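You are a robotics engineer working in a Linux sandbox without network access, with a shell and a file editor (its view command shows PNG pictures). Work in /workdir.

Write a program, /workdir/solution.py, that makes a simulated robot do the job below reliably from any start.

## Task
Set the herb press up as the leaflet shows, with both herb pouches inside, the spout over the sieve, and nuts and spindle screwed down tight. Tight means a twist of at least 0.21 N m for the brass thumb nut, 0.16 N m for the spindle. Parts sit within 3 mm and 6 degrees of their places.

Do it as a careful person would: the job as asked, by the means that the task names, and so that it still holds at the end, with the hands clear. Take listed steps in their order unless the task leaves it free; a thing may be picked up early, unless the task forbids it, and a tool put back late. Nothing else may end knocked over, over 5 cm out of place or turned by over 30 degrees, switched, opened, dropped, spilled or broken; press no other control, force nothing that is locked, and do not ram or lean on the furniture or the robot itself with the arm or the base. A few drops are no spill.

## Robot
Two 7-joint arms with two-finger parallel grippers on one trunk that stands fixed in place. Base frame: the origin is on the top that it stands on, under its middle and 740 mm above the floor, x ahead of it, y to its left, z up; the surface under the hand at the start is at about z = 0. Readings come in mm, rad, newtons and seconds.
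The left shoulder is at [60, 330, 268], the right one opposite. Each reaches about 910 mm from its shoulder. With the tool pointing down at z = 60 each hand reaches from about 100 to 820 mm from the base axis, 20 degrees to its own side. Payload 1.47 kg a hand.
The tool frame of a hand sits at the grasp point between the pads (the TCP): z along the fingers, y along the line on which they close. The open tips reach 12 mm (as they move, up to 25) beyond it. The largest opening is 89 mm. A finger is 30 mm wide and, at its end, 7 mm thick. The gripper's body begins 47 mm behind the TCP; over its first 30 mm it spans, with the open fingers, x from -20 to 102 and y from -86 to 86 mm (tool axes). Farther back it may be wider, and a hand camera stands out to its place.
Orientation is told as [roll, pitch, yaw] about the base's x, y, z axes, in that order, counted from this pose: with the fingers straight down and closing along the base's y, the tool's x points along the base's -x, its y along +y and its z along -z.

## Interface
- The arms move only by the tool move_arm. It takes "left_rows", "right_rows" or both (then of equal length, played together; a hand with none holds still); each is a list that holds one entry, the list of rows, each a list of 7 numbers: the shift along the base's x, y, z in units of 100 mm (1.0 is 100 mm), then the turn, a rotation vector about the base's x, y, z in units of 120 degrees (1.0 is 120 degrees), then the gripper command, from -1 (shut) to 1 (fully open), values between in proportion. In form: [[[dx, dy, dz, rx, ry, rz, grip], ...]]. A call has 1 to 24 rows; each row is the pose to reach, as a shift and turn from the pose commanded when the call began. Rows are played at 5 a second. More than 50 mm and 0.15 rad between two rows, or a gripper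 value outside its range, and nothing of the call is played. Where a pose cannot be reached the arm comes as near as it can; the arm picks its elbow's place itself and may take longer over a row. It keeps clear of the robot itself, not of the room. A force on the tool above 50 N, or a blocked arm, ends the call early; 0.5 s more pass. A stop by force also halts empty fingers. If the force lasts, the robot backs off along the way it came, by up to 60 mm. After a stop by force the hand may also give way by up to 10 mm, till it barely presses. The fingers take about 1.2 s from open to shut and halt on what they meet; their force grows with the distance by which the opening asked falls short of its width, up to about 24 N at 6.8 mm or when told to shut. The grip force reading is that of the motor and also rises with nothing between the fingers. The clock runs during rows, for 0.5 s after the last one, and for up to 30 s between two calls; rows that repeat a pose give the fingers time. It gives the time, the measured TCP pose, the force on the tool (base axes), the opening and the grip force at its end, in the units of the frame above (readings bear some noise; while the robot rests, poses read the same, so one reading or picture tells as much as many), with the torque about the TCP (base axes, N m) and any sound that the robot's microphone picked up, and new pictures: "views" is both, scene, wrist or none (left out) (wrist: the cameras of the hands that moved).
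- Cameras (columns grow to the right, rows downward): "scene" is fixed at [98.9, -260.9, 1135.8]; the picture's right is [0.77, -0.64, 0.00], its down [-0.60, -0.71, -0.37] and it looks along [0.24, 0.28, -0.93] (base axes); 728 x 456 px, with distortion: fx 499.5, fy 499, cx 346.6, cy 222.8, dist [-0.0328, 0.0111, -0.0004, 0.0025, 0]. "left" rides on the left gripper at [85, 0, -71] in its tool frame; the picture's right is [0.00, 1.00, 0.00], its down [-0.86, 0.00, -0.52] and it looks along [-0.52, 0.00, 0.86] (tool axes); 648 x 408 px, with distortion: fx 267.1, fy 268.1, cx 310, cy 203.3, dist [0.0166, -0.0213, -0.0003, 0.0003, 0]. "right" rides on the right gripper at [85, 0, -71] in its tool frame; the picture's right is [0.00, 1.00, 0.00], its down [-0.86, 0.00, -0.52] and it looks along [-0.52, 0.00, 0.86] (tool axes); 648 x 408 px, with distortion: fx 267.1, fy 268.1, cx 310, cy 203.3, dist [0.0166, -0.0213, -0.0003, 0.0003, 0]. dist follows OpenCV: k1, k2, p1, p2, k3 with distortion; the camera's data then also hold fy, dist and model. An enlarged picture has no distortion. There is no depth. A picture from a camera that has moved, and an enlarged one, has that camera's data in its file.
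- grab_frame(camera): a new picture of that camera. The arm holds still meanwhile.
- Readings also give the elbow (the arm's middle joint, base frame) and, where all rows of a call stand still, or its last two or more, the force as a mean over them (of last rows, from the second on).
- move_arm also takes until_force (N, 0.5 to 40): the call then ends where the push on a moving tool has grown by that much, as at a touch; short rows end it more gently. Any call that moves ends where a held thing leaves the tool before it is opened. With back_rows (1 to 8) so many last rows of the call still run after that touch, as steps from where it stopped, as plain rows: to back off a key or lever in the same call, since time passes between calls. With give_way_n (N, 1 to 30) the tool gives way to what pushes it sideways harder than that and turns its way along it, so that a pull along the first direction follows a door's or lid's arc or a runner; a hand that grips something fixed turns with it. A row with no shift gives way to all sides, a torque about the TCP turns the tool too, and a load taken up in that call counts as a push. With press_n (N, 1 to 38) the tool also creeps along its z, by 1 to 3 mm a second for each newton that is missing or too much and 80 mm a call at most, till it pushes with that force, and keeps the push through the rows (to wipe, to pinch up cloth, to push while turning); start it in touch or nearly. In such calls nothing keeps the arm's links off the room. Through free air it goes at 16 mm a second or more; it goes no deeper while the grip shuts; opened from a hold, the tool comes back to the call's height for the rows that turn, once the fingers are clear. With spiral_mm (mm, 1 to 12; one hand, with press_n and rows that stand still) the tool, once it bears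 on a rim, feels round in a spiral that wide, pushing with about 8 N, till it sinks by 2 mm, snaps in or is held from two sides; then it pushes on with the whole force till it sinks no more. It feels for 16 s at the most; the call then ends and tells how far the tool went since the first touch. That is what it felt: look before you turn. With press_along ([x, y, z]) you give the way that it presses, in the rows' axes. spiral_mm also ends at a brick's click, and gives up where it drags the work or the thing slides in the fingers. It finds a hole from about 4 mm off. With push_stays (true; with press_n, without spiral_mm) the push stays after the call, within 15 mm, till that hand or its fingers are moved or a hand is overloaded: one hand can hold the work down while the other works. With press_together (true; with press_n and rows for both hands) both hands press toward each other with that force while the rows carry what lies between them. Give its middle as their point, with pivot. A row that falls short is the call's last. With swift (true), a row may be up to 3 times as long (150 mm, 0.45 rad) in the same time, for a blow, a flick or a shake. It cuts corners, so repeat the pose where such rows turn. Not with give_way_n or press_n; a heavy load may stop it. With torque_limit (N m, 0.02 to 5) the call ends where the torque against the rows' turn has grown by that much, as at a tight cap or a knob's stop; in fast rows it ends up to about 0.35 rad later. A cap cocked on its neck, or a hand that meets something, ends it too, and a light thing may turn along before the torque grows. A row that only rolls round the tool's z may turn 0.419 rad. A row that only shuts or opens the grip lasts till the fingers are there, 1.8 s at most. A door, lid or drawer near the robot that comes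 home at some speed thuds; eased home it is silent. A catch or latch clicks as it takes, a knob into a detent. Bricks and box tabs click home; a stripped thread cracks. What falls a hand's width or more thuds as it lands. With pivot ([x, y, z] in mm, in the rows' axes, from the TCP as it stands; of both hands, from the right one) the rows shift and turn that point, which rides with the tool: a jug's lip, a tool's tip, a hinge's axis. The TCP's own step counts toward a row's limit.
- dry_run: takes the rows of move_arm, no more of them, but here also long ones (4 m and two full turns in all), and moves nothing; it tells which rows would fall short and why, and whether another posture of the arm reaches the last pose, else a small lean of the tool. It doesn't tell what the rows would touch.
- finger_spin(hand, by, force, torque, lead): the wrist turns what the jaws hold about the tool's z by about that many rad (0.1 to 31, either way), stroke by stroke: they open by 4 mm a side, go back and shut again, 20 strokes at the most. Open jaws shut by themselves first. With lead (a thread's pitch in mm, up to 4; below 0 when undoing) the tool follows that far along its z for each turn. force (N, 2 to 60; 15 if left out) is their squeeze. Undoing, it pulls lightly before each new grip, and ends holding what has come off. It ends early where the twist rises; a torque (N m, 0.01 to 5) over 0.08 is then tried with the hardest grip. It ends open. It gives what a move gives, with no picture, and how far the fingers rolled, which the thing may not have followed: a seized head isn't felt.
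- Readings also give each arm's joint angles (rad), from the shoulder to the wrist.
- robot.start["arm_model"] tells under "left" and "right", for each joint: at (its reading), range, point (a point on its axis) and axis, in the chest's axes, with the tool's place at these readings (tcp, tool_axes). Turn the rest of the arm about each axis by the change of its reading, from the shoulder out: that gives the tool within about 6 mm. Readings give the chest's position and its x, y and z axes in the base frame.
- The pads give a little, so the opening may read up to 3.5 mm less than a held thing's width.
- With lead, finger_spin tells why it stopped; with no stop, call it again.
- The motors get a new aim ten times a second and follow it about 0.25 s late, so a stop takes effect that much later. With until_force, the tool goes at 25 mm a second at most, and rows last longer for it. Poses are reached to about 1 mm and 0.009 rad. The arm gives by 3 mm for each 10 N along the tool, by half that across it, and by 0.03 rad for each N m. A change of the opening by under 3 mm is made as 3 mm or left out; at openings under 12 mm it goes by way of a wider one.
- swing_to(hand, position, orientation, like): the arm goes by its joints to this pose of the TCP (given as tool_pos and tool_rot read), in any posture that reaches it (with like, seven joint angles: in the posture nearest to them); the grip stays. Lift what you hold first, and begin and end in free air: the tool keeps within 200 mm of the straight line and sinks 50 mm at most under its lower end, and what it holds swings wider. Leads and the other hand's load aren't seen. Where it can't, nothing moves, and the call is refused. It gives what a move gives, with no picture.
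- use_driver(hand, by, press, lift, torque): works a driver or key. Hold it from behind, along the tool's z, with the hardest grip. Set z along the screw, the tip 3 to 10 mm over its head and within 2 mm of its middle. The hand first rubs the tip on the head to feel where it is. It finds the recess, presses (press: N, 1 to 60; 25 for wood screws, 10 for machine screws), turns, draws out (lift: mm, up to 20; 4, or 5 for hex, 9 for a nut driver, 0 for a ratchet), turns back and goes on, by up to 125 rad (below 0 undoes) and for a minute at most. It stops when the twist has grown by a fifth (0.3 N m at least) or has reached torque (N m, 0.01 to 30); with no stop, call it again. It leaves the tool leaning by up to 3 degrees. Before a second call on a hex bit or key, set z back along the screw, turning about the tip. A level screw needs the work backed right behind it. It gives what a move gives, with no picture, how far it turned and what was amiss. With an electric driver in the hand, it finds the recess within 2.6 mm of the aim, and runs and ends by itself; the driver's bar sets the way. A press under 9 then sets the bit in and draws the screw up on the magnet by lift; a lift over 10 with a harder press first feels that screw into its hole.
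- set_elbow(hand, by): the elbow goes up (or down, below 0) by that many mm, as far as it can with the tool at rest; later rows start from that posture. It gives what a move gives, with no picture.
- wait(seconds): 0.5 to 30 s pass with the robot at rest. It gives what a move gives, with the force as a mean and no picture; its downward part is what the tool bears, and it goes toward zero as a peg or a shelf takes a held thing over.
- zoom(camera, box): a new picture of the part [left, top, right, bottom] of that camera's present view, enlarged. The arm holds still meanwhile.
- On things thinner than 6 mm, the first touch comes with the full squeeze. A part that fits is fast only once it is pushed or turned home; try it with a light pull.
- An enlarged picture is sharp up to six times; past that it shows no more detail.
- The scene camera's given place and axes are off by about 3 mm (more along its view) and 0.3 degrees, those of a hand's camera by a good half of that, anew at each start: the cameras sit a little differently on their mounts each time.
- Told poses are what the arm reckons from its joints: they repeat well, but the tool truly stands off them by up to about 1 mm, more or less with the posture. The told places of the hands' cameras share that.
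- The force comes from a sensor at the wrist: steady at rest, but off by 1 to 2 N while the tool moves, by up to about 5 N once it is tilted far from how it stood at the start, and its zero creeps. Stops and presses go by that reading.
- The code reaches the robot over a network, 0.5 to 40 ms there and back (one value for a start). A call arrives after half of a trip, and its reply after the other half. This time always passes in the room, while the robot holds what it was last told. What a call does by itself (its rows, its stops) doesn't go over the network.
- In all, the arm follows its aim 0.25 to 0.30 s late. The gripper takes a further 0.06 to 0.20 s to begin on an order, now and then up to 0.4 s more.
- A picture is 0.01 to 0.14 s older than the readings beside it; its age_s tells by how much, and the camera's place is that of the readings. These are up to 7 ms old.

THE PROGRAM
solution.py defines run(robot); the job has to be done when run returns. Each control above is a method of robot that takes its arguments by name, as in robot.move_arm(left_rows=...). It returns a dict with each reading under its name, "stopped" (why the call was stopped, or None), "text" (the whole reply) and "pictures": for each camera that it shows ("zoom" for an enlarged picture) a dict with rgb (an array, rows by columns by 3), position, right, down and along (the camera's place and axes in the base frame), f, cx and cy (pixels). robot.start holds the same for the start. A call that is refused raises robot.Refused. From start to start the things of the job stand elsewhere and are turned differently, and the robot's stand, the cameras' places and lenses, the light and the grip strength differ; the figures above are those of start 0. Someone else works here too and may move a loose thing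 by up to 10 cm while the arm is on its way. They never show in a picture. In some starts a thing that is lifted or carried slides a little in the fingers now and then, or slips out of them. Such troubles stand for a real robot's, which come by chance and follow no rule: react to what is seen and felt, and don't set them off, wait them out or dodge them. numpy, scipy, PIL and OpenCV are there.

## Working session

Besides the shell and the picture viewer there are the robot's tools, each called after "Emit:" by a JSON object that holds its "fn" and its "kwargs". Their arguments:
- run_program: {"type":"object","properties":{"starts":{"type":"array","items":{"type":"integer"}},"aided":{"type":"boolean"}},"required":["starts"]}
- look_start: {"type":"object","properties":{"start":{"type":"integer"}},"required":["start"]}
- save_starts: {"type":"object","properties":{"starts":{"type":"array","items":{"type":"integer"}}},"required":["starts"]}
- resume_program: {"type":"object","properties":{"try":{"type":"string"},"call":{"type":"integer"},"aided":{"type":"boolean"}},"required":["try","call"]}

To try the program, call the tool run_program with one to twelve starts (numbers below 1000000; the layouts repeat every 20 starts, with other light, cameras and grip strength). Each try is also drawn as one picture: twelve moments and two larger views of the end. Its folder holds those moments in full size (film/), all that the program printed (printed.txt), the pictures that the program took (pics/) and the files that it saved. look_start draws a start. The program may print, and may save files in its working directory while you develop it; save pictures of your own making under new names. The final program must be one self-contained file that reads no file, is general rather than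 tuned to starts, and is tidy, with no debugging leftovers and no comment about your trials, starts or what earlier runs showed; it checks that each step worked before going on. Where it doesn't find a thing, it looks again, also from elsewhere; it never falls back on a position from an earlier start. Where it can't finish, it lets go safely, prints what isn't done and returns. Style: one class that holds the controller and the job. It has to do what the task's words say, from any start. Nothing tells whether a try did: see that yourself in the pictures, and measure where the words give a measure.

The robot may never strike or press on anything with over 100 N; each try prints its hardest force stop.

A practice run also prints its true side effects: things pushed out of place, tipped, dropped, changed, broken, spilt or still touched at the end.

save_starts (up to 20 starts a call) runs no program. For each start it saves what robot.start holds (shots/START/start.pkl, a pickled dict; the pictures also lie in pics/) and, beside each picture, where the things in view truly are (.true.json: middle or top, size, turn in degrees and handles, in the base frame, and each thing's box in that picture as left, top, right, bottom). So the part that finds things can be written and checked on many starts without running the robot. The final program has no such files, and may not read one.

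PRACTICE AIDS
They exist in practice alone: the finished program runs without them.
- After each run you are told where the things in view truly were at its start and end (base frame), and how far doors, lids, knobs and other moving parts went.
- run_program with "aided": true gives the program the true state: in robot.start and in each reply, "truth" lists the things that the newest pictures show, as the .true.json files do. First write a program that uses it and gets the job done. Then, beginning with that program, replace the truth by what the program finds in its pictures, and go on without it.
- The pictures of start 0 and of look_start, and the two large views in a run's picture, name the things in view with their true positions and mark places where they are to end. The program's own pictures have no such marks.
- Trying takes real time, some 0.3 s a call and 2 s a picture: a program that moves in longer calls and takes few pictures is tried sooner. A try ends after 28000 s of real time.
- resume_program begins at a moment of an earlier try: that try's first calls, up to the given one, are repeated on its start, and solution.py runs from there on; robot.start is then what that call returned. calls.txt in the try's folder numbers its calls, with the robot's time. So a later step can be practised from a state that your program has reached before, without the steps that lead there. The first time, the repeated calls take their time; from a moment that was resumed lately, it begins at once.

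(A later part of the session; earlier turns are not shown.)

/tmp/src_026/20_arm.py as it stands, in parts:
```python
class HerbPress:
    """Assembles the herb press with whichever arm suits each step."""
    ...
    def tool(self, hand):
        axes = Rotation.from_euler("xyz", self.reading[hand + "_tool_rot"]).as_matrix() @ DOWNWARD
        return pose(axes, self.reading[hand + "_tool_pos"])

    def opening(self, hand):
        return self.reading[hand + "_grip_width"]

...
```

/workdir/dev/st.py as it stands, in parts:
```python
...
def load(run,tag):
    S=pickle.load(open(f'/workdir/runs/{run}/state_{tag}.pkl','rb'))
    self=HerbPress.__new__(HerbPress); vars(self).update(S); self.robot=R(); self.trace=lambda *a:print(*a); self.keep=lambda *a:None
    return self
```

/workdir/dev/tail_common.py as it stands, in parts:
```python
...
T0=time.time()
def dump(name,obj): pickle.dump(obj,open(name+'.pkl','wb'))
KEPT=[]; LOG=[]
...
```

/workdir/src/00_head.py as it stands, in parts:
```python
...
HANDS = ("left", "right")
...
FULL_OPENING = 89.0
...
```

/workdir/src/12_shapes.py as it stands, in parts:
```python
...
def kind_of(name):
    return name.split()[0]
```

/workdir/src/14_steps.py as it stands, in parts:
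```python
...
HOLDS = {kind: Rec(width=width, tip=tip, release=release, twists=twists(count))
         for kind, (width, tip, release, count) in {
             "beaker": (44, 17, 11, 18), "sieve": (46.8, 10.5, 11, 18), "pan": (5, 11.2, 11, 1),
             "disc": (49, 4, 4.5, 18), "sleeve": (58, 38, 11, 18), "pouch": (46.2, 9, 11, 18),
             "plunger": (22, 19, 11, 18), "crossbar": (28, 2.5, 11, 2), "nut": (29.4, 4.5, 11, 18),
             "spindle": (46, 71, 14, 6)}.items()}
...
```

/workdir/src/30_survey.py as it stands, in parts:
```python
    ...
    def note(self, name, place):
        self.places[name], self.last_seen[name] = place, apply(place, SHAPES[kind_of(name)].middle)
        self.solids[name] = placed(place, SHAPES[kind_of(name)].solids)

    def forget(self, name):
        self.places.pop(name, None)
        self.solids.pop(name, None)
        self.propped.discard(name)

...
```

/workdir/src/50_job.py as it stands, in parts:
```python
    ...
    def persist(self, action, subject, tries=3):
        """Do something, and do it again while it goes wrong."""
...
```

```bash
cd /workdir && sed -n 261,510p src/50_job.py; cat dev/tail_common.py dev/t_job.py dev/t_drop.py
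```

```text
        steps.append(make_step(origin, origin[2, 3] + 55, 6, None, ways=1, base=None))
        ways = next(filter(None, (self.ways_to_put(hand, name, [grasp], step) for step in steps)), None)
        require(ways, "there is no spot to put it down")
        self.put(min(ways, key=lambda way: way.cost))

    def shed(self):
        """Lower the held part, however it hangs, onto a free spot till it touches, and let go of it there."""
        hand, name = self.held.hand, self.held.name
        routes = [[pose(yawed(a) @ self.tool(hand)[:3, :3], spot + z * UP) for z in (135, 60)]
                  for spot in self.free_spots(name) for a in np.arange(0, 6.2, 0.8)]
        ways = self.rate(hand, routes, self.opening(hand), alone=True)
        require(ways, "there is no spot to put it down")
        self.go(hand, ways[0].joints)
        for _ in range(2):
            if not self.nudge(hand, -62 * UP, step=2.5, until_force=3):
                break
        self.last_seen[name] = self.tool(hand)[:3, 3]
        self.let_go(70)

    def recover(self):
        """After a trouble: put down what is still held, and raise the hands."""
        for put_down in (self.put_aside, self.shed):
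            if self.held:
                self.call("wait", seconds=1.0)
                self.last_seen[self.held.name] = self.tool(self.held.hand)[:3, 3]
                if not self.holding():
                    self.let_go(0)
            for hand in HANDS:
                if self.tool(hand)[2, 3] < 110:
                    self.nudge(hand, (110 - self.tool(hand)[2, 3]) * UP, until_force=8)
            try:
                return self.held and put_down()
            except RuntimeError as trouble:
                print(f"While a part was put down: {trouble}")
                self.trace("ERROR put down", trouble)
        raise RuntimeError("a part could not be put down")

    # ------------------------------------------------------------------ the job

    def aside(self, name):
        """How a part's middle lies from the axis of the press."""
        return (self.last_seen[name] - self.places["frame"][:3, 3]) * [1, 1, 0]

    def slide(self, name, spot, shift):
        """Touch a flat part lightly at a spot with the shut fingers and slide it. Gives the hand, or None if it is not there."""
        top = apply(self.places[name], SHAPES[kind_of(name)].bounds)[:, 2].max()
        routes = [[pose(yawed(a) @ DOWNWARD, (*spot[:2], z)) for z in (205, top + 7 + tip_reach(0))] for a in np.arange(0, 6.2, 0.4)]
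        ways = [way for hand in HANDS for way in self.rate(hand, routes, 0, ignore=[name, *self.in_press], alone=True)]
        require(ways, "no arm reaches into the press")
        way = min(ways, key=lambda way: way.cost)
        hand = way.hand
        self.go(hand, way.joints)
        self.set_opening(hand, 0)
        self.glide(hand, way.route[0])
        felt = (self.glide(hand, way.route[1], until_force=3)
                and not self.nudge(hand, (self.last_seen[name][2] - top - 2) * UP, step=1, until_force=2))
        self.trace("   felt", felt, (self.tool(hand) - way.route[1])[:3, 3])
        if felt and shift.any():
            self.nudge(hand, shift, step=0.6, press_n=1.5)
            self.trace("   slid", shift, (self.tool(hand) - way.route[1])[:3, 3], self.force(hand))
        self.nudge(hand, (way.route[0] - self.tool(hand))[2, 3] * UP)
        self.set_opening(hand, 60)
        return hand if felt else None

    def needed_shove(self, name):
        """The shift that brings the disc from the pan's wall to its middle, or topples the crossbar from its side."""
        if name == "disc" and 7 < np.linalg.norm(self.aside(name)) < 35 and self.last_seen[name][2] < 100:
            return -self.aside(name)
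        if name == "crossbar" and abs(self.places[name][2, 2]) < 0.5:
            return self.places[name][:3, 2] * [-28, -28, 0]
        return None

    def shove(self, name):
        """Slide a part that no grasp suits, into the open unless it needs otherwise. It then has to be found anew."""
        spot, shift = self.last_seen[name], self.needed_shove(name)
        try:
            if shift is None:
                require(spot[2] < 60, "no arm can take it")
                shifts = np.array([twist[0, :3] for twist in twists(16)]) * 45
                room = [np.min([distance_to(solid, spot + share * shifts) for solid in self.screens(name)], axis=0)
                        for share in (0.3, 1)]
                shift = shifts[np.sum(room, axis=0).argmax()]
            self.trace("shove", name, spot, shift)
            return self.slide(name, spot, shift)
        finally:
            self.forget(name)

    def lies_in_sleeve(self, hand, name):
        """Whether a pouch is seen and felt in the sleeve. If it lies aside there, it is slid to the middle."""
        if not any(self.sight_seated(self.hover_seat(name) if attempt else hand, name) for attempt in range(3)):
            return False
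        for _ in range(3):
            off = self.aside(name) * (np.linalg.norm(self.aside(name)) > 1.4)
            off += 0.6 * off / max(np.linalg.norm(off), 1)      # it gives a little before it follows
            hand = self.slide(name, self.last_seen[name] - off / 2, -off)
            if not hand:
                return False
            if not off.any() or not self.sight_seated(hand, name) or np.linalg.norm(self.aside(name)) < 1.4:
                break
        return True

    def sits(self, hand, name):
        """Whether a part sits in its seat; if it sits askew there, it stays noted where it is.

        A part that is a little off centre is set in once more, and then left as it is.
        """
        if kind_of(name) == "pouch":
            if self.lies_in_sleeve(hand, name):
                return True
            self.forget(name)
            return False
        if STEPS[name].thread:
            if self.sight_screwed(hand, name) is not None:
                return True
        else:
            tolerance = 4 if name in self.off_centre else 2.5
            for attempt in range(3):
                hand = self.hover_seat(name) if attempt else hand
                if self.sight_seated(hand, name):
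                    off = self.off_seat(name)
                    if np.hypot(*off[:2, 3]) < tolerance and lean(off) < 0.07 and (name != "pan" or abs(heading(off)) < 0.06):
                        return True
                    self.off_centre.add(name)
        if not self.sight_seated(hand, name, np.arange(0, 15, 1.5), 7, (3, 3, 2, 0.08, 0.08, 0.1)):
            self.forget(name)
        return False

    def install(self, name):
        """Put a part in its place, by way of the block's hole or a better spot if need be."""
        self.recover()
        hand = None
        for _ in range(9):
            spot = self.last_seen.get(name, np.zeros(3))
            if spot[2] > 25 and np.linalg.norm((spot - self.seat_of(name)[:3, 3])[:2]) < 60:
                if self.sits(hand or self.hover_seat(name), name):
                    return self.in_press.append(name)
                print(f"{name}: it does not sit right")
            for part in STEPS:
                if part not in self.places and (part == name or part in self.last_seen):
                    self.look_for(part)
            move = self.next_move(name) if self.needed_shove(name) is None else None
            if not move:
                hand = self.shove(name)
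                continue
            part, take, put = move
            hand = take.hand if part == name else None
            self.trace("take", part, take.hand, round(take.gap), round(put.gap), put.step.base, take.joints[0], put.joints[0])
            self.go(take.hand, np.vstack([take.joints, put.joints]))
            self.take(part, take)
            self.put(put)
            if lean(put.seat) > 0.2:
                self.look_for(part)     # it may have rolled or settled
        raise RuntimeError("no arm can bring it to its seat")

    def reach_thread(self, name):
        """Bring open fingers round a part on its thread. Gives the hand, and how high the part stands over its seat."""
        hold, grasp = HOLDS[kind_of(name)], upright_grasps(kind_of(name))[0].tool
        routes = [[shifted(self.places[name] @ twist @ grasp, lift * UP) for lift in (50, 0)] for twist in hold.twists]
        ways = [way for hand in HANDS for way in self.rate(hand, routes, hold.width + 14, ignore=self.in_press, alone=True)]
        require(ways, "no arm reaches it")
        way = min(ways, key=lambda way: way.cost)
        hand, rolled = way.hand, np.tile(way.joints[0], (5, 1))
        rolled[1:, 6] = (-3, -1, 1, 3)
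        self.go(hand, rolled)
        self.set_opening(hand, hold.width + hold.release)
        height = self.sight_screwed(hand, name)
        require(height is not None, "it does not show on its thread")
        self.go(hand, rolled)
        grips = [at(*self.places[name][:3, 3], heading(self.places[name])) @ twist @ grasp for twist in hold.twists]
        grip = min(grips, key=lambda grip: np.linalg.norm(turn_between(self.tool(hand)[:3, :3], grip[:3, :3])))
        self.glide(hand, shifted(grip, 25 * UP))
        require(self.glide(hand, grip, until_force=5), "the fingers met something on the way down")
        return hand, height

    def tighten(self, name):
        """Screw a part whose thread has caught down: in long strokes while it runs freely, then to its twist."""
        hold, thread = HOLDS[kind_of(name)], STEPS[name].thread
        hand, height = self.reach_thread(name)
        free = (height - thread.bears) / thread.pitch * 2 * np.pi
        while free > 1:
            self.roll(hand, -np.floor((self.wrist(hand) + WRIST_ROLL) / (np.pi / 3)) * np.pi / 3)
            self.set_opening(hand, 0)
            stroke = min(free, WRIST_ROLL - self.wrist(hand))
            self.trace("   shut", self.opening(hand), self.force(hand), self.reading[hand + "_moment"])
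            free = free - stroke if self.roll(hand, stroke, thread.pitch, torque_limit=0.15) else 0
            self.trace("   stroke", round(stroke, 2), round(free, 1), self.tool(hand)[:3, 3], self.wrist(hand), self.force(hand), self.reading[hand + "_moment"])
            self.set_opening(hand, hold.width + hold.release)
        for _ in range(3):
            stopped = self.call("finger_spin", hand=hand, by=16, force=20, torque=thread.torque, lead=thread.pitch)["stopped"]
            self.trace("   spun", self.tool(hand)[:3, 3], self.reading[hand + "_tool_rot"], self.opening(hand), self.reading["text"].split("\n")[-3:])
            if stopped:
                break
        self.aim[hand] = self.tool(hand)
        self.probe(hand, name)
        self.set_opening(hand, hold.width + hold.release)
        self.nudge(hand, 50 * UP)
        height = self.sight_screwed(hand, name)
        require(stopped and "twist" in stopped, "it did not come tight")
        require(height is not None and height < thread.bears + 1.5, "it binds before it is down")

    def persist(self, action, subject, tries=3):
        """Do something, and do it again while it goes wrong."""
        for left in reversed(range(tries)):
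            try:
                return action(subject)
            except TROUBLES as trouble:
                print(f"{subject}: {trouble}")
                self.trace("ERROR", subject, trouble)
                if not left:
                    raise

    def withdraw(self):
        """Bring both hands well clear of the press."""
        for hand in HANDS:
            if np.linalg.norm((self.tool(hand) - self.places["frame"])[:2, 3]) < 200:
                self.overview(hand, self.places["frame"][1, 3] + (300 if hand == "left" else -240), near=True)

    def run(self):
        undone = list(STEPS)
        try:
            self.survey()
            for name, step in STEPS.items():
                self.trace("STEP", name)
                self.persist(self.install, name, tries=8)
                if step.thread:
                    self.persist(self.tighten, name)
                undone.remove(name)
        except TROUBLES as trouble:
            print(f"Not done: {', '.join(undone)} ({trouble})")
        try:
            self.recover()
        except TROUBLES as trouble:
            print(f"The hands are not free: {trouble}")
        if "frame" in self.places:
            self.withdraw()
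        if not undone:
            print("The herb press is set up and screwed down tight.")


def run(robot):
    HerbPress(robot).run()


# ---- dev only
import time, pickle, json, traceback
np.set_printoptions(precision=2, suppress=True, linewidth=200)
T0=time.time()
def dump(name,obj): pickle.dump(obj,open(name+'.pkl','wb'))
KEPT=[]; LOG=[]
def _trace(self,*a):
    a=list(a)
    if a and isinstance(a[-1],dict): a[-1]=str(a[-1].get('stopped'))[:160]
    LOG.append(f"{self.reading['t']:.0f} "+' '.join(str(x) for x in a))
    open('log.txt','a').write(LOG[-1]+'\n')
def _keep(self,tag,shot,what):
    if tag=='snap':
        shot.index=len(KEPT)
        KEPT.append(dict(pic=what,tool=shot.tool,w=self.opening(shot.hand),hand=shot.hand,mount=self.mount[shot.hand].copy(),items=[],truth=self.reading.get('truth'),t=self.reading['t'],places=dict(self.places),held=self.held and dict(vars(self.held),place=self.held.place.copy())))
        _trace(self,'  [shot',shot.index,']')
    else:
        KEPT[shot.index]['items']+=what; KEPT[shot.index]['mount']=np.linalg.inv(shot.told)@shot.camera
HerbPress.trace=_trace; HerbPress.keep=_keep
def save_state(self,tag):
    import os
    if not os.path.exists('state_'+tag+'.pkl'): dump('state_'+tag,dict({k:v for k,v in vars(self).items() if k!='robot'},reading={k:v for k,v in self.reading.items() if k!='pictures'}))
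def resumed(robot):
    import glob
    for f in sorted(glob.glob('/workdir/runs/*/state_*.pkl'),reverse=True):
        S=pickle.load(open(f,'rb'))
        if 'reading' in S and abs(S['reading']['t']-robot.start['t'])<0.3 and np.allclose(S['reading']['left_tool_pos']+S['reading']['right_tool_pos'],robot.start['left_tool_pos']+robot.start['right_tool_pos'],atol=0.6):
            self=HerbPress.__new__(HerbPress); vars(self).update(S); self.robot=robot; self.reading=robot.start
            for n,P in list(self.places.items()): self.note(n,P)
            print('resumed',f); return self
    raise SystemExit('no state')
def truly(self,*words):
    r=self.call('grab_frame',camera='scene')
    return [(t['name'],t['centre'],t.get('tilt'),t.get('yaw')) for t in r.get('truth',[]) if any(w in t['name'] for w in words)]
def probe(self,hand,name):
    """turn in small steps and read the twist"""
    self.set_opening(hand,0); self.call('wait',seconds=0.5); out=[(self.opening(hand),self.reading[hand+'_moment'][2])]; z0=self.reading[hand+'_moment'][2]
    for k in range(8):
        self.play(hand,[((0,0,0),(0,0,-0.012))]*3); out.append(round(self.reading[hand+'_moment'][2],3))
        if abs(self.reading[hand+'_moment'][2])>0.32: break
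    self.trace('   probe',out,self.force(hand))
HerbPress.probe=probe
_install=HerbPress.install
def install(self,name):
    save_state(self,name); return _install(self,name)
HerbPress.install=install
_tighten=HerbPress.tighten
def tighten(self,name):
    save_state(self,'tighten '+name); return _tighten(self,name)
HerbPress.tighten=tighten
def run(robot):
    self=HerbPress(robot)
    try: self.run()
    except Exception as e: print(traceback.format_exc()[-500:])
    dump('kept',KEPT); print('real',round(time.time()-T0))
WORD=dict(nut='thumb')
PROB=dict(beaker=(.15,0),sieve=(.15,0),pan=(.15,.2),disc=(.6,0),sleeve=(.15,0),pouch=(.3,0),plunger=(.4,0),crossbar=(.15,.3),nut=(.5,0),spindle=(.4,.3))
def report(self,name,h,how):
    self.call('wait',seconds=2)
    k=kind_of(name); T={str(t['centre']):t for c in (h,'scene') for t in self.call('grab_frame',camera=c).get('truth',[]) if WORD.get(k,k) in t['name']}
    self.trace('DROP',name,how,[(np.round(np.array(t['centre'])-self.places['frame'][:3,3]),t.get('tilt')) for t in T.values()])
    raise RuntimeError('test drop')
_line_up=HerbPress.line_up
def line_up(self,way):
    name=self.held.name; R=self.test_rng
    if way.step.base=='frame' and name in self.to_drop:
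        self.to_drop.remove(name); h=way.hand
        for _ in range(30):
            d=np.array([*R.uniform(-38,38,2),R.uniform(0,25)])
            if np.hypot(*d[:2])>12 and self.clearance(h,self.solve(h,np.array([shifted(self.tool(h),d*k) for k in (.5,1)]),np.tile(self.joints(h),(2,1)))[0],self.opening(h)+8,self.load[h]).min()>5: break
        else: d=np.zeros(3)
        self.nudge(h,d); self.set_opening(h,self.opening(h)+8); report(self,name,h,d.round())
    return _line_up(self,way)
HerbPress.line_up=line_up
_carry=HerbPress.carry
def carry(self,hand,joints):
    name=self.held and self.held.name
    if name in self.to_lose and self.test_rng.random()<.6:
        self.to_lose.remove(name); _carry(self,hand,self.joints(hand)+(joints-self.joints(hand))*self.test_rng.uniform(.2,.9))
        p=self.tool(hand)[:3,3]; self.set_opening(hand,self.opening(hand)+8); report(self,name,hand,('way',(p-self.places['frame'][:3,3]).round()))
    return _carry(self,hand,joints)
HerbPress.carry=carry
def arm(self,R):
    self.test_rng=R; u={n:R.random() for n in STEPS}
    self.to_drop=[n for n in STEPS if u[n]<PROB[kind_of(n)][0]]; self.to_lose=[n for n in STEPS if 0<u[n]-PROB[kind_of(n)][0]<PROB[kind_of(n)][1]]
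    self.trace('will drop',self.to_drop,self.to_lose)
def run(robot):
    import builtins; pr=builtins.print; out=['']
    globals()['print']=lambda *a: out.append(' '.join(map(str,a)))
    R=np.random.default_rng(int(sum(p['rgb'].sum() for p in robot.start.get('pictures',{}).values()))+int(time.time())*(robot.start['t']>1))
    try:
        if robot.start['t']>1:
            self=resumed(robot); self.propped=set(); arm(self,R)
            for name,step in STEPS.items():
                if name in self.in_press: continue
                self.trace('STEP',name); self.persist(self.install,name,tries=8)
                if step.thread: self.persist(self.tighten,name)
        else:
            self=HerbPress(robot); arm(self,R); self.run()
    except Exception as e: out.append(traceback.format_exc()[-300:])
    dump('kept',KEPT); pr(out[-1][-300:],round(time.time()-T0))
```

```bash
cd /workdir && cat build.sh dev/both.sh dev/ev_survey.py dev/callno.py dev/lint.py; cat dev/pr5.py; python dev/callno.py 027_start64 | tail -20
```

```text
#!/bin/bash
cd /workdir; cat src/*.py dev/tail_common.py dev/$1.py > solution.py; python -c "import solution"
python dev/lint.py solution.py
#!/bin/bash
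# both.sh script "args a" "args b"
cd /workdir; export OMP_NUM_THREADS=1 OPENBLAS_NUM_THREADS=1
timeout 560 python dev/$1 $2 > /tmp/a.txt 2>&1 &
timeout 560 python dev/$1 $3 > /tmp/b.txt 2>&1; wait; cat /tmp/a.txt /tmp/b.txt
import sys,time,pickle,glob
sys.path.insert(0,'/workdir/dev'); sys.path.insert(0,'/workdir')
from solution import *
from data import *
class R: pass
for n,D in surveys():
    if len(sys.argv)>1 and str(n) not in sys.argv[1].split(','): continue
    r=R(); r.start=pickle.load(open(f'/workdir/runs/007_start{n}/start.pkl','rb'))
    self=HerbPress(r); log={}
    self.trace=lambda *a: log.__setitem__(a[1],a[-1])
    S=[]
    for d in D:
        s=make_shot(d['pic'],np.eye(4)); s.screens=placed(d['tool'],hand_solids(89)[:-2]); s.hand=d['hand']; S.append(s)
    t0=time.time()
    m=self.find(S[2:4],['frame']); F=self.places['frame']
    self.solids["room"]=placed(F,ROOM)
    self.find_fixture(S,'leaflet'); self.find_fixture(S,'block'); t1=time.time()
    m+=self.find(S,list(STEPS))
    T=truth(n); f=[t for t in T if t['kind']=='frame'][0]['c']; T.append(dict(kind='block',c=f+[89.5,-290,0]))
    out=[]
    for name,P in self.places.items():
        k=kind_of(name); c=apply(P,[96 if k=='leaflet' else 0,0,44 if k=='spindle' else 0])
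        e=min(np.linalg.norm(c[:2]-t['c'][:2]) for t in T if t['kind']==k)
        out.append(f"{name[:4]} {log[name]:.2f}/{e:.0f}"+('!!' if e>7 else ''))
    print(n,'missing',m,round(t1-t0),round(time.time()-t0),' '.join(out),flush=True)
    pickle.dump(self.places,open(f'/workdir/dev/places{n}.pkl','wb'))
    if len(sys.argv)>2:
        exec(open('/workdir/dev/vz.py').read())
        for s,d in zip(S,D): s.rgb=d['pic']['rgb']
        sheet([draw(s,[(SHAPES[kind_of(k)],P) for k,P in self.places.items()]) for s in S[:4]],2,w=900)
import pickle,sys,glob
calls=[l.split() for l in open(f'/workdir/runs/{sys.argv[1]}/calls.txt')]
for f in glob.glob(f'/workdir/runs/{sys.argv[1]}/state_*.pkl'):
    t=pickle.load(open(f,'rb'))['reading']['t']; print(f.split('state_')[1][:-4],t,[(c[0],c[3]) for c in calls if len(c)>3 and c[0].isdigit() and abs(float(c[1])-t)<0.15])
# undefined globals, unknown self.attributes, unused functions
import ast,sys,builtins,symtable,re
src=open(sys.argv[1]).read(); top=symtable.symtable(src,'s','exec')
defined={s.get_name() for s in top.get_symbols() if s.is_assigned() or s.is_imported() or s.is_namespace()}|set(dir(builtins))
def walk(t):
    for s in t.get_symbols():
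        if s.is_global() and s.is_referenced() and s.get_name() not in defined: print('UNDEFINED',s.get_name(),'in',t.get_name())
    for c in t.get_children(): walk(c)
walk(top)
have=set(re.findall(r'def (\w+)\(self',src))|set(re.findall(r'self\.(\w+)(?:\[\w+\])?(?:, self\.\S+)* = ',src))|set(re.findall(r'HerbPress\.(\w+)=',src))
for a in sorted(set(re.findall(r'self\.(\w+)',src))-have): print('NO ATTRIBUTE',a)
main=src.split('# ---- dev only')[0]
for f in re.findall(r'def (\w+)\(',main)+re.findall(r'^([A-Z_]+) =',main,re.M):
    if len(re.findall(r'\b'+f+r'\b',main))<2 and f!='__init__': print('UNUSED',f)
for i,l in enumerate(main.split('\n')):
    if len(l)>124 and 'self.trace' not in l and len(sys.argv)>2: print('LONG',i+1,len(l))
exec(open('/workdir/dev/vz.py').read())
C=[('64','crossbar',(72,73,74)),('70','pan',(46,47,48)),('64','pan',(32,33,34)),('64','crossbar',(83,84,85)),('71','pan',None),('65','pan',None)]
for r,name,ids in C[int(sys.argv[1])::2]:
    K=pickle.load(open(f'/workdir/runs/027_start{r}/kept.pkl','rb')); ids=ids or range(len(K)-3,len(K))
    ds=[K[i] for i in ids]; del K; V=[shot_of(d,d['mount']) for d in ds]; d=ds[-1]; k=kind_of(name)
    P={n:p for n,p in d['places'].items() if n!=name}; things=[(SHAPES[kind_of(n)],p) for n,p in P.items()]; scr=[x for sh,p in things for x in placed(p,sh.solids)]
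    t0=time.time(); F0=P['frame'][:3,3]; T=[t for dd in ds for t in dd['truth'] if k.replace('nut','thumb') in t['name']][:1]
    c=np.array(T[0]['centre'])*[1,1,0]+[20,10,0]
    for v in V: v.wiped=without_edges(v,things)
    bench=grid((380,720,0),3)+[380,40,0]
    for s in scr: bench=bench[distance_to(s,bench+5*UP)>7]
    S=surest([s for rest in SHAPES[k].rests for v in V for s in sightings(v,k,rest,bench,scr)],10); t1=time.time()
    if k!='crossbar': S+=propped_sightings(V,k,c,scr)
    t2=time.time(); F=surest([confirmed(V,s,scr) for s in S],4)
    print(r,name,np.round([t1-t0,t2-t1,time.time()-t2]),*[f"{(apply(f.place,SHAPES[k].middle)-F0).round().astype(int)} {round(np.degrees(lean(f.place)))} {f.score:.2f}{'P' if f.propped else ''};" for f in F],'|',*[f"{(t['centre']-F0).round().astype(int)} {t['tilt']}" for t in T])
    sh=SHAPES[k]; pl=F[0].place
    if k=='crossbar': print('   ',[(collar_shows(V,f),f[:3,2]) for f in (pl,turned_over(sh,pl))])
    else: print('   marks',[round(edge_score(v,apply(pl if pl[2,2]>0 else turned_over(sh,pl),sh.marks),grid((2.5,2.5,0),.5)).max(),2) for v in V])
pouch 1 349.6 [('218', 'move_arm'), ('219', 'zoom')]
crossbar 549.8 [('343', 'move_arm'), ('344', 'zoom')]
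pan 137.1 [('83', 'move_arm'), ('84', 'zoom')]
plunger 514.4 [('320', 'move_arm'), ('321', 'zoom')]
sieve 99.6 [('59', 'move_arm'), ('60', 'zoom')]
sleeve 320.0 [('197', 'move_arm'), ('198', 'zoom')]
beaker 38.2 [('33', 'swing_to'), ('34', 'zoom')]
disc 288.9 [('176', 'move_arm'), ('177', 'zoom')]
pouch 2 436.9 [('270', 'move_arm')]
```

```bash
cd /workdir && grep -H "DROP\|will drop" runs/027_*/log.txt | cut -c1-220
```

```text
runs/027_start64/log.txt:0 will drop ['nut 1', 'spindle'] ['pan', 'crossbar']
runs/027_start64/log.txt:160 DROP pan ('way', array([ 42., 273., 226.])) [(array([ -3., 233.,  12.]), 0)]
runs/027_start64/log.txt:571 DROP crossbar ('way', array([   5., -284.,  158.])) [(array([ -22., -280.,   14.]), 90)]
runs/027_start65/log.txt:0 will drop ['pan', 'pouch 1', 'nut 2'] ['spindle']
runs/027_start65/log.txt:164 DROP pan [10. -6.  7.] [(array([ 1., -6., 81.]), 4)]
runs/027_start66/log.txt:0 will drop ['disc', 'pouch 2', 'nut 1'] ['pan', 'crossbar', 'spindle']
runs/027_start66/log.txt:140 DROP pan ('way', array([-117.,  183.,  192.])) [(array([-246.,  293.,   12.]), 0)]
runs/027_start66/log.txt:391 DROP disc [-18. -14.   6.] [(array([-19., -14.,  86.]), 31)]
runs/027_start67/log.txt:0 will drop ['sieve', 'disc', 'crossbar'] []
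runs/027_start67/log.txt:161 DROP sieve [22. 25. 18.] [(array([-71.,  33.,  38.]), 75)]
runs/027_start68/log.txt:0 will drop ['beaker', 'disc', 'crossbar', 'nut 2'] ['spindle']
runs/027_start68/log.txt:103 DROP beaker [-29.   7.   3.] [(array([-178.,  -23.,   22.]), 90)]
runs/027_start68/log.txt:393 DROP disc [-37.   8.   8.] [(array([-41.,   9.,  95.]), 0)]
runs/027_start69/log.txt:0 will drop ['pouch 1', 'pouch 2', 'plunger', 'nut 1'] ['spindle']
runs/027_start69/log.txt:329 DROP pouch 1 [25. 19.  6.] [(array([131.,  35.,  10.]), 0), (array([90., 75., 24.]), 90)]
runs/027_start70/log.txt:0 will drop ['sieve', 'pouch 1', 'pouch 2', 'plunger', 'spindle'] ['pan', 'crossbar']
runs/027_start70/log.txt:154 DROP sieve [-28.  22.   9.] [(array([-176.,   66.,   11.]), 180)]
runs/027_start70/log.txt:328 DROP pan ('way', array([123., 182., 214.])) [(array([248., 224.,  19.]), 166)]
runs/027_start71/log.txt:0 will drop ['pan', 'plunger', 'nut 1', 'nut 2', 'spindle'] []
runs/027_start71/log.txt:206 DROP pan [-32. -14.   6.] [(array([-38., -17.,  82.]), 0)]
runs/027_start72/log.txt:0 will drop ['beaker', 'disc', 'pouch 1', 'nut 1'] []
runs/027_start72/log.txt:97 DROP beaker [16. 24. 23.] [(array([-78.,  24.,  37.]), 0)]
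runs/027_start73/log.txt:0 will drop ['pouch 2', 'nut 2', 'spindle'] []
runs/027_start73/log.txt:493 DROP pouch 2 [23. 35. 18.] []
runs/027_start73/log.txt:918 DROP nut 2 [-29. -23.  15.] [(array([-205.,  288.,    8.]), 0), (array([  0., -69., 189.]), 0)]
runs/027_start74/log.txt:0 will drop ['disc', 'nut 1'] []
runs/027_start75/log.txt:0 will drop ['beaker', 'plunger', 'nut 1'] ['crossbar', 'spindle']
runs/027_start75/log.txt:91 DROP beaker [-23.   5.   9.] [(array([-169.,   -4.,   22.]), 90)]
runs/027_start75/log.txt:533 DROP plunger [22. -1.  5.] [(array([ 20.,   1., 150.]), 0)]
```

```bash
cd /workdir && cat > dev/t_rec.py <<'EOF'
def run(robot):
    import glob,re,builtins; pr=builtins.print; out=['']
    globals()['print']=lambda *a: out.append(' '.join(map(str,a)))
    t=robot.start['t']
    hits=[(abs(int(m[1])-t),f,m[2]) for f in glob.glob('/workdir/runs/027_*/log.txt') for m in re.finditer(r'^(\d+) DROP ((?:pouch|nut) \d|\w+)',open(f).read(),re.M) if abs(int(m[1])-t)<2]
    def fits(f,name):
        c=[l.split() for l in open(f.replace('log.txt','calls.txt'))]
        return any(len(x)>3 and x[0].isdigit() and x[3]=='wait' and abs(float(x[1])-t)<0.06 for x in c)
    _,f,name=min(h for h in hits if fits(*h[1:]))
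    S=pickle.load(open(f.replace('log.txt',f'state_{name}.pkl'),'rb'))
    self=HerbPress.__new__(HerbPress); vars(self).update(S); self.robot=robot; self.reading=robot.start
    for n,P in list(self.places.items()): self.note(n,P)
    self.aim={h:self.tool(h) for h in HANDS}; self.grip={h:float(np.clip(2*self.opening(h)/FULL_OPENING-1,-1,1)) for h in HANDS}
    h=min(HANDS,key=lambda h: self.opening(h)+1e-2*self.tool(h)[2,3]) if name!='sleeve' else 'left'
    h=min(HANDS,key=lambda h: abs(self.opening(h)-8-HOLDS[kind_of(name)].width))
    self.forget(name); self.last_seen[name]=self.tool(h)[:3,3]; self.trace('resume',f,name,h)
    try:
        self.persist(self.install,name,tries=5)
        out.append('installed')
    except Exception as e: out.append(traceback.format_exc()[-300:])
    dump('kept',KEPT); pr(out[-6:],round(time.time()-T0))
EOF
./build.sh t_rec; python - <<'EOF'
import glob,re
for f in sorted(glob.glob('/workdir/runs/027_*/log.txt')):
    c=[l.split() for l in open(f.replace('log.txt','calls.txt'))]
    for m in re.finditer(r'^(\d+) DROP ((?:pouch|nut) \d|\w+)',open(f).read(),re.M):
        print(f.split('/')[3],m[2],[(x[0],x[1]) for x in c if len(x)>3 and x[0].isdigit() and x[3]=='wait' and abs(float(x[1])-int(m[1]))<2.2])
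EOF
head -5 runs/027_start64/calls.txt; tail -5 runs/027_start74/log.txt
```

```text
027_start64 pan [('97', '160.3'), ('100', '161.9')]
027_start64 crossbar [('358', '570.6'), ('361', '572.2')]
027_start65 pan [('100', '163.5'), ('103', '165.2')]
027_start66 pan [('88', '140.5'), ('91', '142.1')]
027_start66 disc [('211', '391.3'), ('214', '392.8')]
027_start67 sieve [('100', '161.4'), ('103', '162.9')]
027_start68 beaker [('61', '102.9'), ('64', '104.4')]
027_start68 disc [('246', '393.4'), ('249', '394.9')]
027_start69 pouch 1 [('208', '329.4'), ('211', '331.0')]
027_start70 sieve [('94', '153.6'), ('97', '155.2')]
027_start70 pan [('190', '328.5'), ('193', '330.1')]
027_start71 pan [('129', '206.5'), ('132', '208.1')]
027_start72 beaker [('58', '97.0'), ('61', '98.6')]
027_start73 pouch 2 [('300', '492.9'), ('303', '494.5')]
027_start73 nut 2 [('529', '917.6'), ('532', '919.1')]
027_start75 beaker [('53', '90.7'), ('56', '92.2')]
027_start75 plunger [('343', '532.7'), ('346', '534.2')]
1 1.4 s swing_to
2 1.4 s zoom
3 1.5 s zoom
4 3.5 s swing_to
5 3.5 s zoom
212   [shot 32 ]
216   [shot 33 ]
220   [shot 34 ]
220    propped [(array([442.,  14.,  17.]), 2, 0.84, True), (array([442.,  13.,  16.]), 5, 0.79, True), (array([442.,  15.,  23.]), 7, 0.7, True)]
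220 found disc [442.35  14.02  17.28] 2 0.84
```

```bash
cd /workdir && dev/both.sh ev_survey.py "0,1,2,3,4,6" "8,9,11,12,16,17" 2>&1 | cut -c1-330
```

```text
0 missing [] 2 19 fram 0.84/2 leaf 0.92/0 bloc 0.78/1 beak 0.93/2 cros 0.91/0 disc 0.89/3 pouc 0.87/3 nut  0.85/1 plun 0.83/3 siev 0.83/2 pouc 0.83/2 nut  0.82/0 spin 0.75/3 slee 0.73/4 pan 0.69/2
1 missing [] 2 20 fram 0.81/2 leaf 0.92/2 bloc 0.83/1 disc 0.89/2 beak 0.88/2 cros 0.87/1 plun 0.86/1 pouc 0.85/4 nut  0.85/1 nut  0.84/1 pouc 0.83/2 spin 0.81/4 siev 0.75/2 slee 0.75/2 pan 0.67/4
2 missing [] 2 20 fram 0.81/0 leaf 0.77/3 bloc 0.78/2 plun 0.94/2 beak 0.94/1 disc 0.88/2 nut  0.84/2 cros 0.83/2 nut  0.83/2 pouc 0.82/1 pouc 0.81/3 spin 0.81/4 siev 0.78/1 slee 0.66/1 pan 0.57/1
3 missing [] 2 18 fram 0.72/3 leaf 0.93/2 bloc 0.76/2 beak 0.91/1 cros 0.90/2 spin 0.84/1 plun 0.83/2 siev 0.82/2 pouc 0.82/2 pouc 0.81/1 nut  0.81/2 nut  0.80/2 disc 0.78/1 slee 0.76/2 pan 0.75/2
4 missing [] 2 18 fram 0.82/2 leaf 0.92/2 bloc 0.76/2 cros 0.90/2 beak 0.88/3 plun 0.86/2 pouc 0.85/3 pouc 0.83/4 nut  0.81/2 nut  0.79/2 disc 0.78/3 siev 0.78/4 pan 0.73/3 spin 0.67/4 slee 0.61/3
6 missing [] 2 22 fram 0.78/3 leaf 0.91/2 bloc 0.74/2 beak 0.91/1 slee 0.91/2 plun 0.87/3 pouc 0.87/1 disc 0.86/3 cros 0.83/3 pouc 0.80/1 nut  0.78/3 spin 0.78/6 nut  0.77/2 pan 0.75/1 siev 0.73/4
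8 missing [] 2 20 fram 0.87/1 leaf 0.87/2 bloc 0.82/4 beak 0.94/1 disc 0.89/1 plun 0.88/2 cros 0.87/2 spin 0.87/1 pouc 0.86/2 nut  0.85/1 pouc 0.85/1 nut  0.84/1 pan 0.81/2 slee 0.78/2 siev 0.74/1
9 missing [] 1 18 fram 0.72/1 leaf 0.86/2 bloc 0.84/4 beak 0.88/4 nut  0.87/2 disc 0.86/1 plun 0.84/4 pouc 0.83/5 nut  0.83/2 slee 0.83/4 cros 0.81/4 pouc 0.81/4 pan 0.78/4 siev 0.76/3 spin 0.67/0
11 missing [] 1 20 fram 0.77/2 leaf 0.88/2 bloc 0.80/2 beak 0.90/2 disc 0.88/2 plun 0.86/2 pouc 0.84/2 nut  0.82/3 nut  0.82/3 cros 0.82/2 pouc 0.79/3 spin 0.79/3 pan 0.78/2 slee 0.77/2 siev 0.77/2
12 missing [] 2 19 fram 0.82/2 leaf 0.90/1 bloc 0.63/1 cros 0.92/2 plun 0.92/2 disc 0.88/2 pouc 0.88/2 beak 0.87/3 pouc 0.84/2 nut  0.83/1 nut  0.80/1 spin 0.77/2 siev 0.75/3 pan 0.74/2 slee 0.73/2
16 missing [] 2 20 fram 0.81/1 leaf 0.92/3 bloc 0.78/1 plun 0.92/2 beak 0.90/2 cros 0.88/2 pouc 0.85/2 nut  0.85/2 disc 0.85/2 pouc 0.85/3 nut  0.83/2 pan 0.77/3 siev 0.73/3 slee 0.68/3 spin 0.65/14!!
17 missing [] 2 19 fram 0.85/3 leaf 0.92/3 bloc 0.80/2 beak 0.91/1 disc 0.87/3 nut  0.85/2 pouc 0.85/4 cros 0.84/3 pouc 0.84/3 nut  0.84/2 plun 0.81/2 spin 0.79/2 siev 0.78/6 pan 0.72/1 slee 0.72/0
```

Emit:
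{"fn": "resume_program", "kwargs": {"try": "027_start64", "call": 358, "aided": true}}

```text
start 64: the program ran to its end; ended at 2362 s after 771 calls; force stops 0; side effects: none; picture: runs/028_start64/film.png
truly, at the start (base frame, mm): white beaker middle [513.0, 263.0, 18.0], turned -100.0 degrees; red sieve middle [425.0, 308.0, 11.0], turned -168.0 degrees; drip pan middle [378.0, 213.0, 12.0], turned -88.0 degrees; drain disc middle [506.0, 160.0, 5.0], turned -51.0 degrees; perforated sleeve middle [648.0, 80.0, 31.0], turned -28.0 degrees; herb pouch middle [176.0, -2.0, 10.0], turned -17.0 degrees; herb pouch middle [179.0, 209.0, 10.0], turned 81.0 degrees; white plunger middle [410.0, -277.0, 18.0], turned 74.0 degrees; green crossbar middle [332.0, -394.0, 8.0], turned -158.0 degrees; brass thumb nut middle [486.0, -245.0, 38.0], turned 90.0 degrees; brass thumb nut middle [486.0, -295.0, 38.0], turned 90.0 degrees; spindle middle [143.0, -238.0, 23.0], turned 94.0 degrees; press frame middle [369.0, -60.0, 95.0], turned -90.0 degrees; press leaflet middle [633.0, -316.0, 133.0], turned -88.0 degrees
truly, at the end (base frame, mm): white beaker middle [318.0, -60.0, 33.0], turned -20.0 degrees; red sieve middle [318.0, -59.0, 52.0], turned 132.0 degrees; drip pan middle [380.0, -60.0, 78.0], turned -91.0 degrees; drain disc middle [396.0, -60.0, 74.0], turned -73.0 degrees; perforated sleeve middle [396.0, -60.0, 101.0], turned -28.0 degrees; herb pouch middle [396.0, -58.0, 89.0], turned 74.0 degrees; herb pouch middle [396.0, -59.0, 109.0], turned 98.0 degrees; white plunger middle [396.0, -60.0, 137.0], turned 94.0 degrees; green crossbar middle [443.0, -351.0, 14.0], turned -99.0 degrees; brass thumb nut middle [486.0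, -245.0, 38.0], turned 90.0 degrees; brass thumb nut middle [486.0, -295.0, 38.0], turned 90.0 degrees; spindle middle [143.0, -238.0, 23.0], turned 94.0 degrees; press leaflet middle [633.0, -316.0, 133.0], turned -88.0 degrees; press frame middle [369.0, -60.0, 95.0], turned -90.0 degrees; stepped side middle [421.0, -689.0, 76.0], turned 0.0 degrees; stepped side middle [351.0, -689.0, 76.0], turned 0.0 degrees
['crossbar: no arm can bring it to its seat', 'crossbar: no arm can bring it to its seat', 'crossbar: no arm can bring it to its seat', 'crossbar: no arm can bring it to its seat', 'crossbar: no arm can bring it to its seat', '  File "solution.py", line 2057, in install\n    save_state(self,name); return _install(self,name)\n                                  ~~~~~~~~^^^^^^^^^^^\n  File "solution.py", line 1922, in install\n    raise RuntimeError("no arm can bring it to its seat")\nRuntimeError: no arm can bring it to its seat\n'] 5574
```

```bash
cd /workdir && grep -v "\[shot" runs/028_start64/log.txt | cut -c1-200 | head -50
```

```text
571 resume /workdir/runs/027_start64/log.txt crossbar right
587    propped [(array([ 374., -338.,   14.]), 90, 0.78, False), (array([ 374., -339.,   14.]), 90, 0.77, False), (array([ 375., -339.,   14.]), 90, 0.77, False)]
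587 found crossbar [ 373.93 -338.17   13.93] 90 0.78
587    collar [-43, -11] [-0.95  0.32 -0.  ]
587 shove crossbar [ 373.93 -338.17   13.93] [26.57 -8.82 -0.  ]
602   call move_arm stopped in row 10 (right hand): the force on the tool changed by as much as was asked; the commanded pose now lies on the row's line, as far along as the tool g
605    felt True [-0.13 -0.13 -6.99]
610    slid [26.57 -8.82 -0.  ] [27.17 -8.83 -6.99] [-0.5  0.   2.6]
628    propped [(array([ 380., -341.,   14.]), 90, 0.79, False), (array([ 380., -340.,   14.]), 90, 0.79, False), (array([ 380., -340.,   14.]), 90, 0.79, False)]
628 found crossbar [ 379.95 -340.59   13.95] 90 0.79
628    collar [-26, -30] [ 0.95 -0.32  0.  ]
628 shove crossbar [ 379.95 -340.59   13.95] [-26.53   8.94   0.  ]
644   call move_arm stopped in row 10 (right hand): the force on the tool changed by as much as was asked; the commanded pose now lies on the row's line, as far along as the tool g
646    felt True [-0.25  0.19 -6.72]
652    slid [-26.53   8.94   0.  ] [-26.55   8.59  -9.62] [ 0.4 -0.3 -0.2]
667    propped [(array([ 378., -339.,   14.]), 90, 0.81, False), (array([ 378., -339.,   14.]), 90, 0.81, False), (array([ 378., -339.,   14.]), 90, 0.81, False)]
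667 found crossbar [ 378.08 -339.39   13.87] 90 0.81
667    collar [-21, -30] [ 0.95 -0.32  0.  ]
667 shove crossbar [ 378.08 -339.39   13.87] [-26.53   8.96   0.  ]
684   call move_arm stopped in row 10 (right hand): the force on the tool changed by as much as was asked; the commanded pose now lies on the row's line, as far along as the tool g
686    felt True [-0.18 -0.51 -7.03]
691    slid [-26.53   8.96   0.  ] [-26.68   8.89  -7.03] [ 0.4 -0.6  0.7]
708    propped [(array([ 373., -337.,   14.]), 90, 0.78, False), (array([ 374., -337.,   14.]), 90, 0.78, False), (array([ 373., -336.,   14.]), 90, 0.78, False)]
708 found crossbar [ 373.06 -336.82   13.93] 90 0.78
708    collar [-29, -18] [-0.95  0.32  0.  ]
708 shove crossbar [ 373.06 -336.82   13.93] [26.51 -9.    0.  ]
723   call move_arm stopped in row 10 (right hand): the force on the tool changed by as much as was asked; the commanded pose now lies on the row's line, as far along as the tool g
726    felt True [ 0.14 -0.18 -6.99]
731    slid [26.51 -9.    0.  ] [ 26.34  -9.18 -11.29] [ 0.3 -0.2 -0.1]
751    propped [(array([ 374., -337.,   14.]), 90, 0.8, False), (array([ 374., -337.,   14.]), 90, 0.8, False), (array([ 375., -337.,   14.]), 90, 0.79, False)]
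751 found crossbar [ 374.44 -337.36   13.92] 90 0.8
751    collar [-31, -26] [-0.95  0.32  0.  ]
751 shove crossbar [ 374.44 -337.36   13.92] [26.51 -9.01  0.  ]
766   call move_arm stopped in row 10 (right hand): the force on the tool changed by as much as was asked; the commanded pose now lies on the row's line, as far along as the tool g
768    felt True [ 0.46 -0.24 -6.88]
774    slid [26.51 -9.01  0.  ] [26.66 -9.04 -7.18] [-0.2  0.4  2.2]
789    propped [(array([ 385., -339.,   14.]), 90, 0.82, False), (array([ 384., -340.,   14.]), 90, 0.82, False), (array([ 385., -339.,   14.]), 90, 0.82, False)]
789 found crossbar [ 384.6  -339.42   13.9 ] 90 0.82
789    collar [-26, -29] [ 0.95 -0.32  0.  ]
789 shove crossbar [ 384.6  -339.42   13.9 ] [-26.52   8.99   0.  ]
805   call move_arm stopped in row 11 (right hand): the force on the tool changed by as much as was asked; the commanded pose now lies on the row's line, as far along as the tool g
807    felt True [ 0.5   0.02 -6.96]
813    slid [-26.52   8.99   0.  ] [-26.6    8.52 -15.26] [ 0.4 -0.1 -0.2]
828    propped [(array([ 386., -339.,   14.]), 90, 0.78, False), (array([ 386., -339.,   14.]), 90, 0.78, False), (array([ 386., -339.,   14.]), 90, 0.78, False)]
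828 found crossbar [ 385.56 -339.31   13.87] 90 0.78
828    collar [-27, -26] [-0.95  0.32 -0.  ]
828 shove crossbar [ 385.56 -339.31   13.87] [26.57 -8.84 -0.  ]
844   call move_arm stopped in row 10 (right hand): the force on the tool changed by as much as was asked; the commanded pose now lies on the row's line, as far along as the tool g
846    felt True [ 0.34 -0.39 -7.03]
852    slid [26.57 -8.84 -0.  ] [26.74 -8.99 -6.93] [ 0.3 -0.3 -0.4]
```

View /workdir/runs/028_start64/film.png

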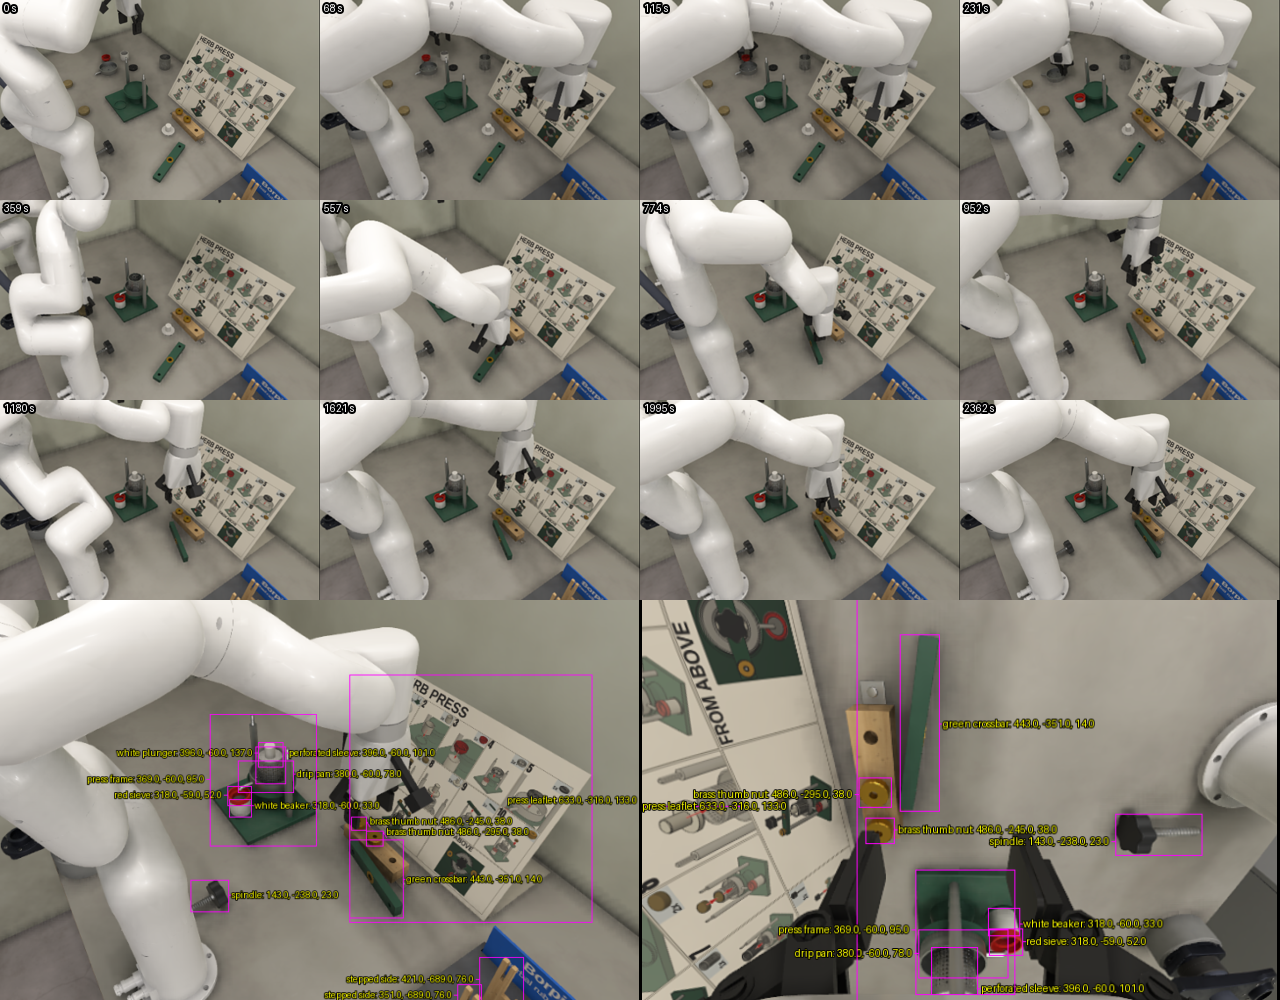

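```bash
cd /workdir && cat dev/multi.py dev/vz.py; python dev/multi.py 028_start64:0,1,2,3,4,5 cols=3 w=640 raw
```

```text
# usage: multi.py run:i,j run:k ... [raw] [cols=3] [w=600]
exec(open('/workdir/dev/vz.py').read())
opt=dict(a.split('=') for a in sys.argv[1:] if '=' in a); ims=[]
for a in sys.argv[1:]:
    if ':' not in a: continue
    run,ids=a.split(':'); K=pickle.load(open(f'/workdir/runs/{run}/kept.pkl','rb'))
    for i in map(int,ids.split(',')):
        d=K[i]; s=shot_of(d,d['mount']); items=[] if 'raw' in sys.argv else d['items']
        sol=lambda but:[x for n,P in list(d['places'].items())+list(d['items']) if n!=but and n not in('leaflet',) for x in placed(P,SHAPES[kind_of(n)].solids)]
        im=draw(s,[(SHAPES[kind_of(n)],P,sol(n)) for n,P in items],2); cv2.putText(im,run[-2:]+':'+str(i),(5,40),0,1.4,(0,255,255),3); ims.append(im)
    del K
sheet(ims,int(opt.get('cols',3)),w=int(opt.get('w',600)))
import sys,time,pickle,glob
sys.path.insert(0,'/workdir/dev')
for f in sorted(glob.glob('/workdir/src/[01]*.py')): exec(open(f).read())
np.set_printoptions(precision=2,suppress=True,linewidth=170)
from data import *
def shot_of(d,mount=np.eye(4)):
    s=make_shot(d['pic'],mount); s.screens=placed(d['tool'],hand_solids(d.get('w',89))[:-2]); s.rgb=d['pic']['rgb']; return s
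def draw(s,items,k=1,crop=None):
    im=cv2.resize(s.rgb[:,:,::-1],None,fx=k,fy=k,interpolation=cv2.INTER_CUBIC); U=[]
    for j,(shape,place,*scr) in enumerate(items):
        e,_=visible_edges(s,shape,place,*scr); u=project(s,apply(place,e[0])); U.append(u)
        for p in u: cv2.circle(im,tuple(np.round(((p+.5)*k-.5)*16).astype(int)),10,[(255,0,255),(255,255,0),(0,255,255),(0,0,255)][j%4],-1,cv2.LINE_AA,4)
    if crop and len(np.vstack(U)):
        U=np.vstack(U)*k; c=(U.max(0)+U.min(0))/2; r=max(np.ptp(U,axis=0)/[1.58,1])*.6
        M=np.array([[1,0,-c[0]+r*1.58],[0,1,-c[1]+r]],float); im=cv2.warpAffine(im,M,(int(r*3.16),int(r*2)))
    return im
def sheet(ims,cols,out='/workdir/dev/a.png',w=640):
    ims=[cv2.resize(i,(w,int(w*.633)),interpolation=cv2.INTER_AREA) for i in ims]
    while len(ims)%cols: ims.append(ims[0]*0)
    cv2.imwrite(out,np.vstack([np.hstack(ims[i:i+cols]) for i in range(0,len(ims),cols)]))
def rest_of(t):
    k=t['kind']; c=t['c']
    if k=='spindle':
        if t['tilt']<20: return pose(np.eye(3),[c[0],c[1],4])
        return None
    if k=='crossbar': return pose(yawed(t['yaw']+np.pi/2),[c[0],c[1],0])
    if k=='leaflet': return pose(yawed(t['yaw']+np.pi/2),[c[0]-96,c[1],0])
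    return pose(yawed(t['yaw']),[c[0],c[1],30 if k=='nut' else 0])
```

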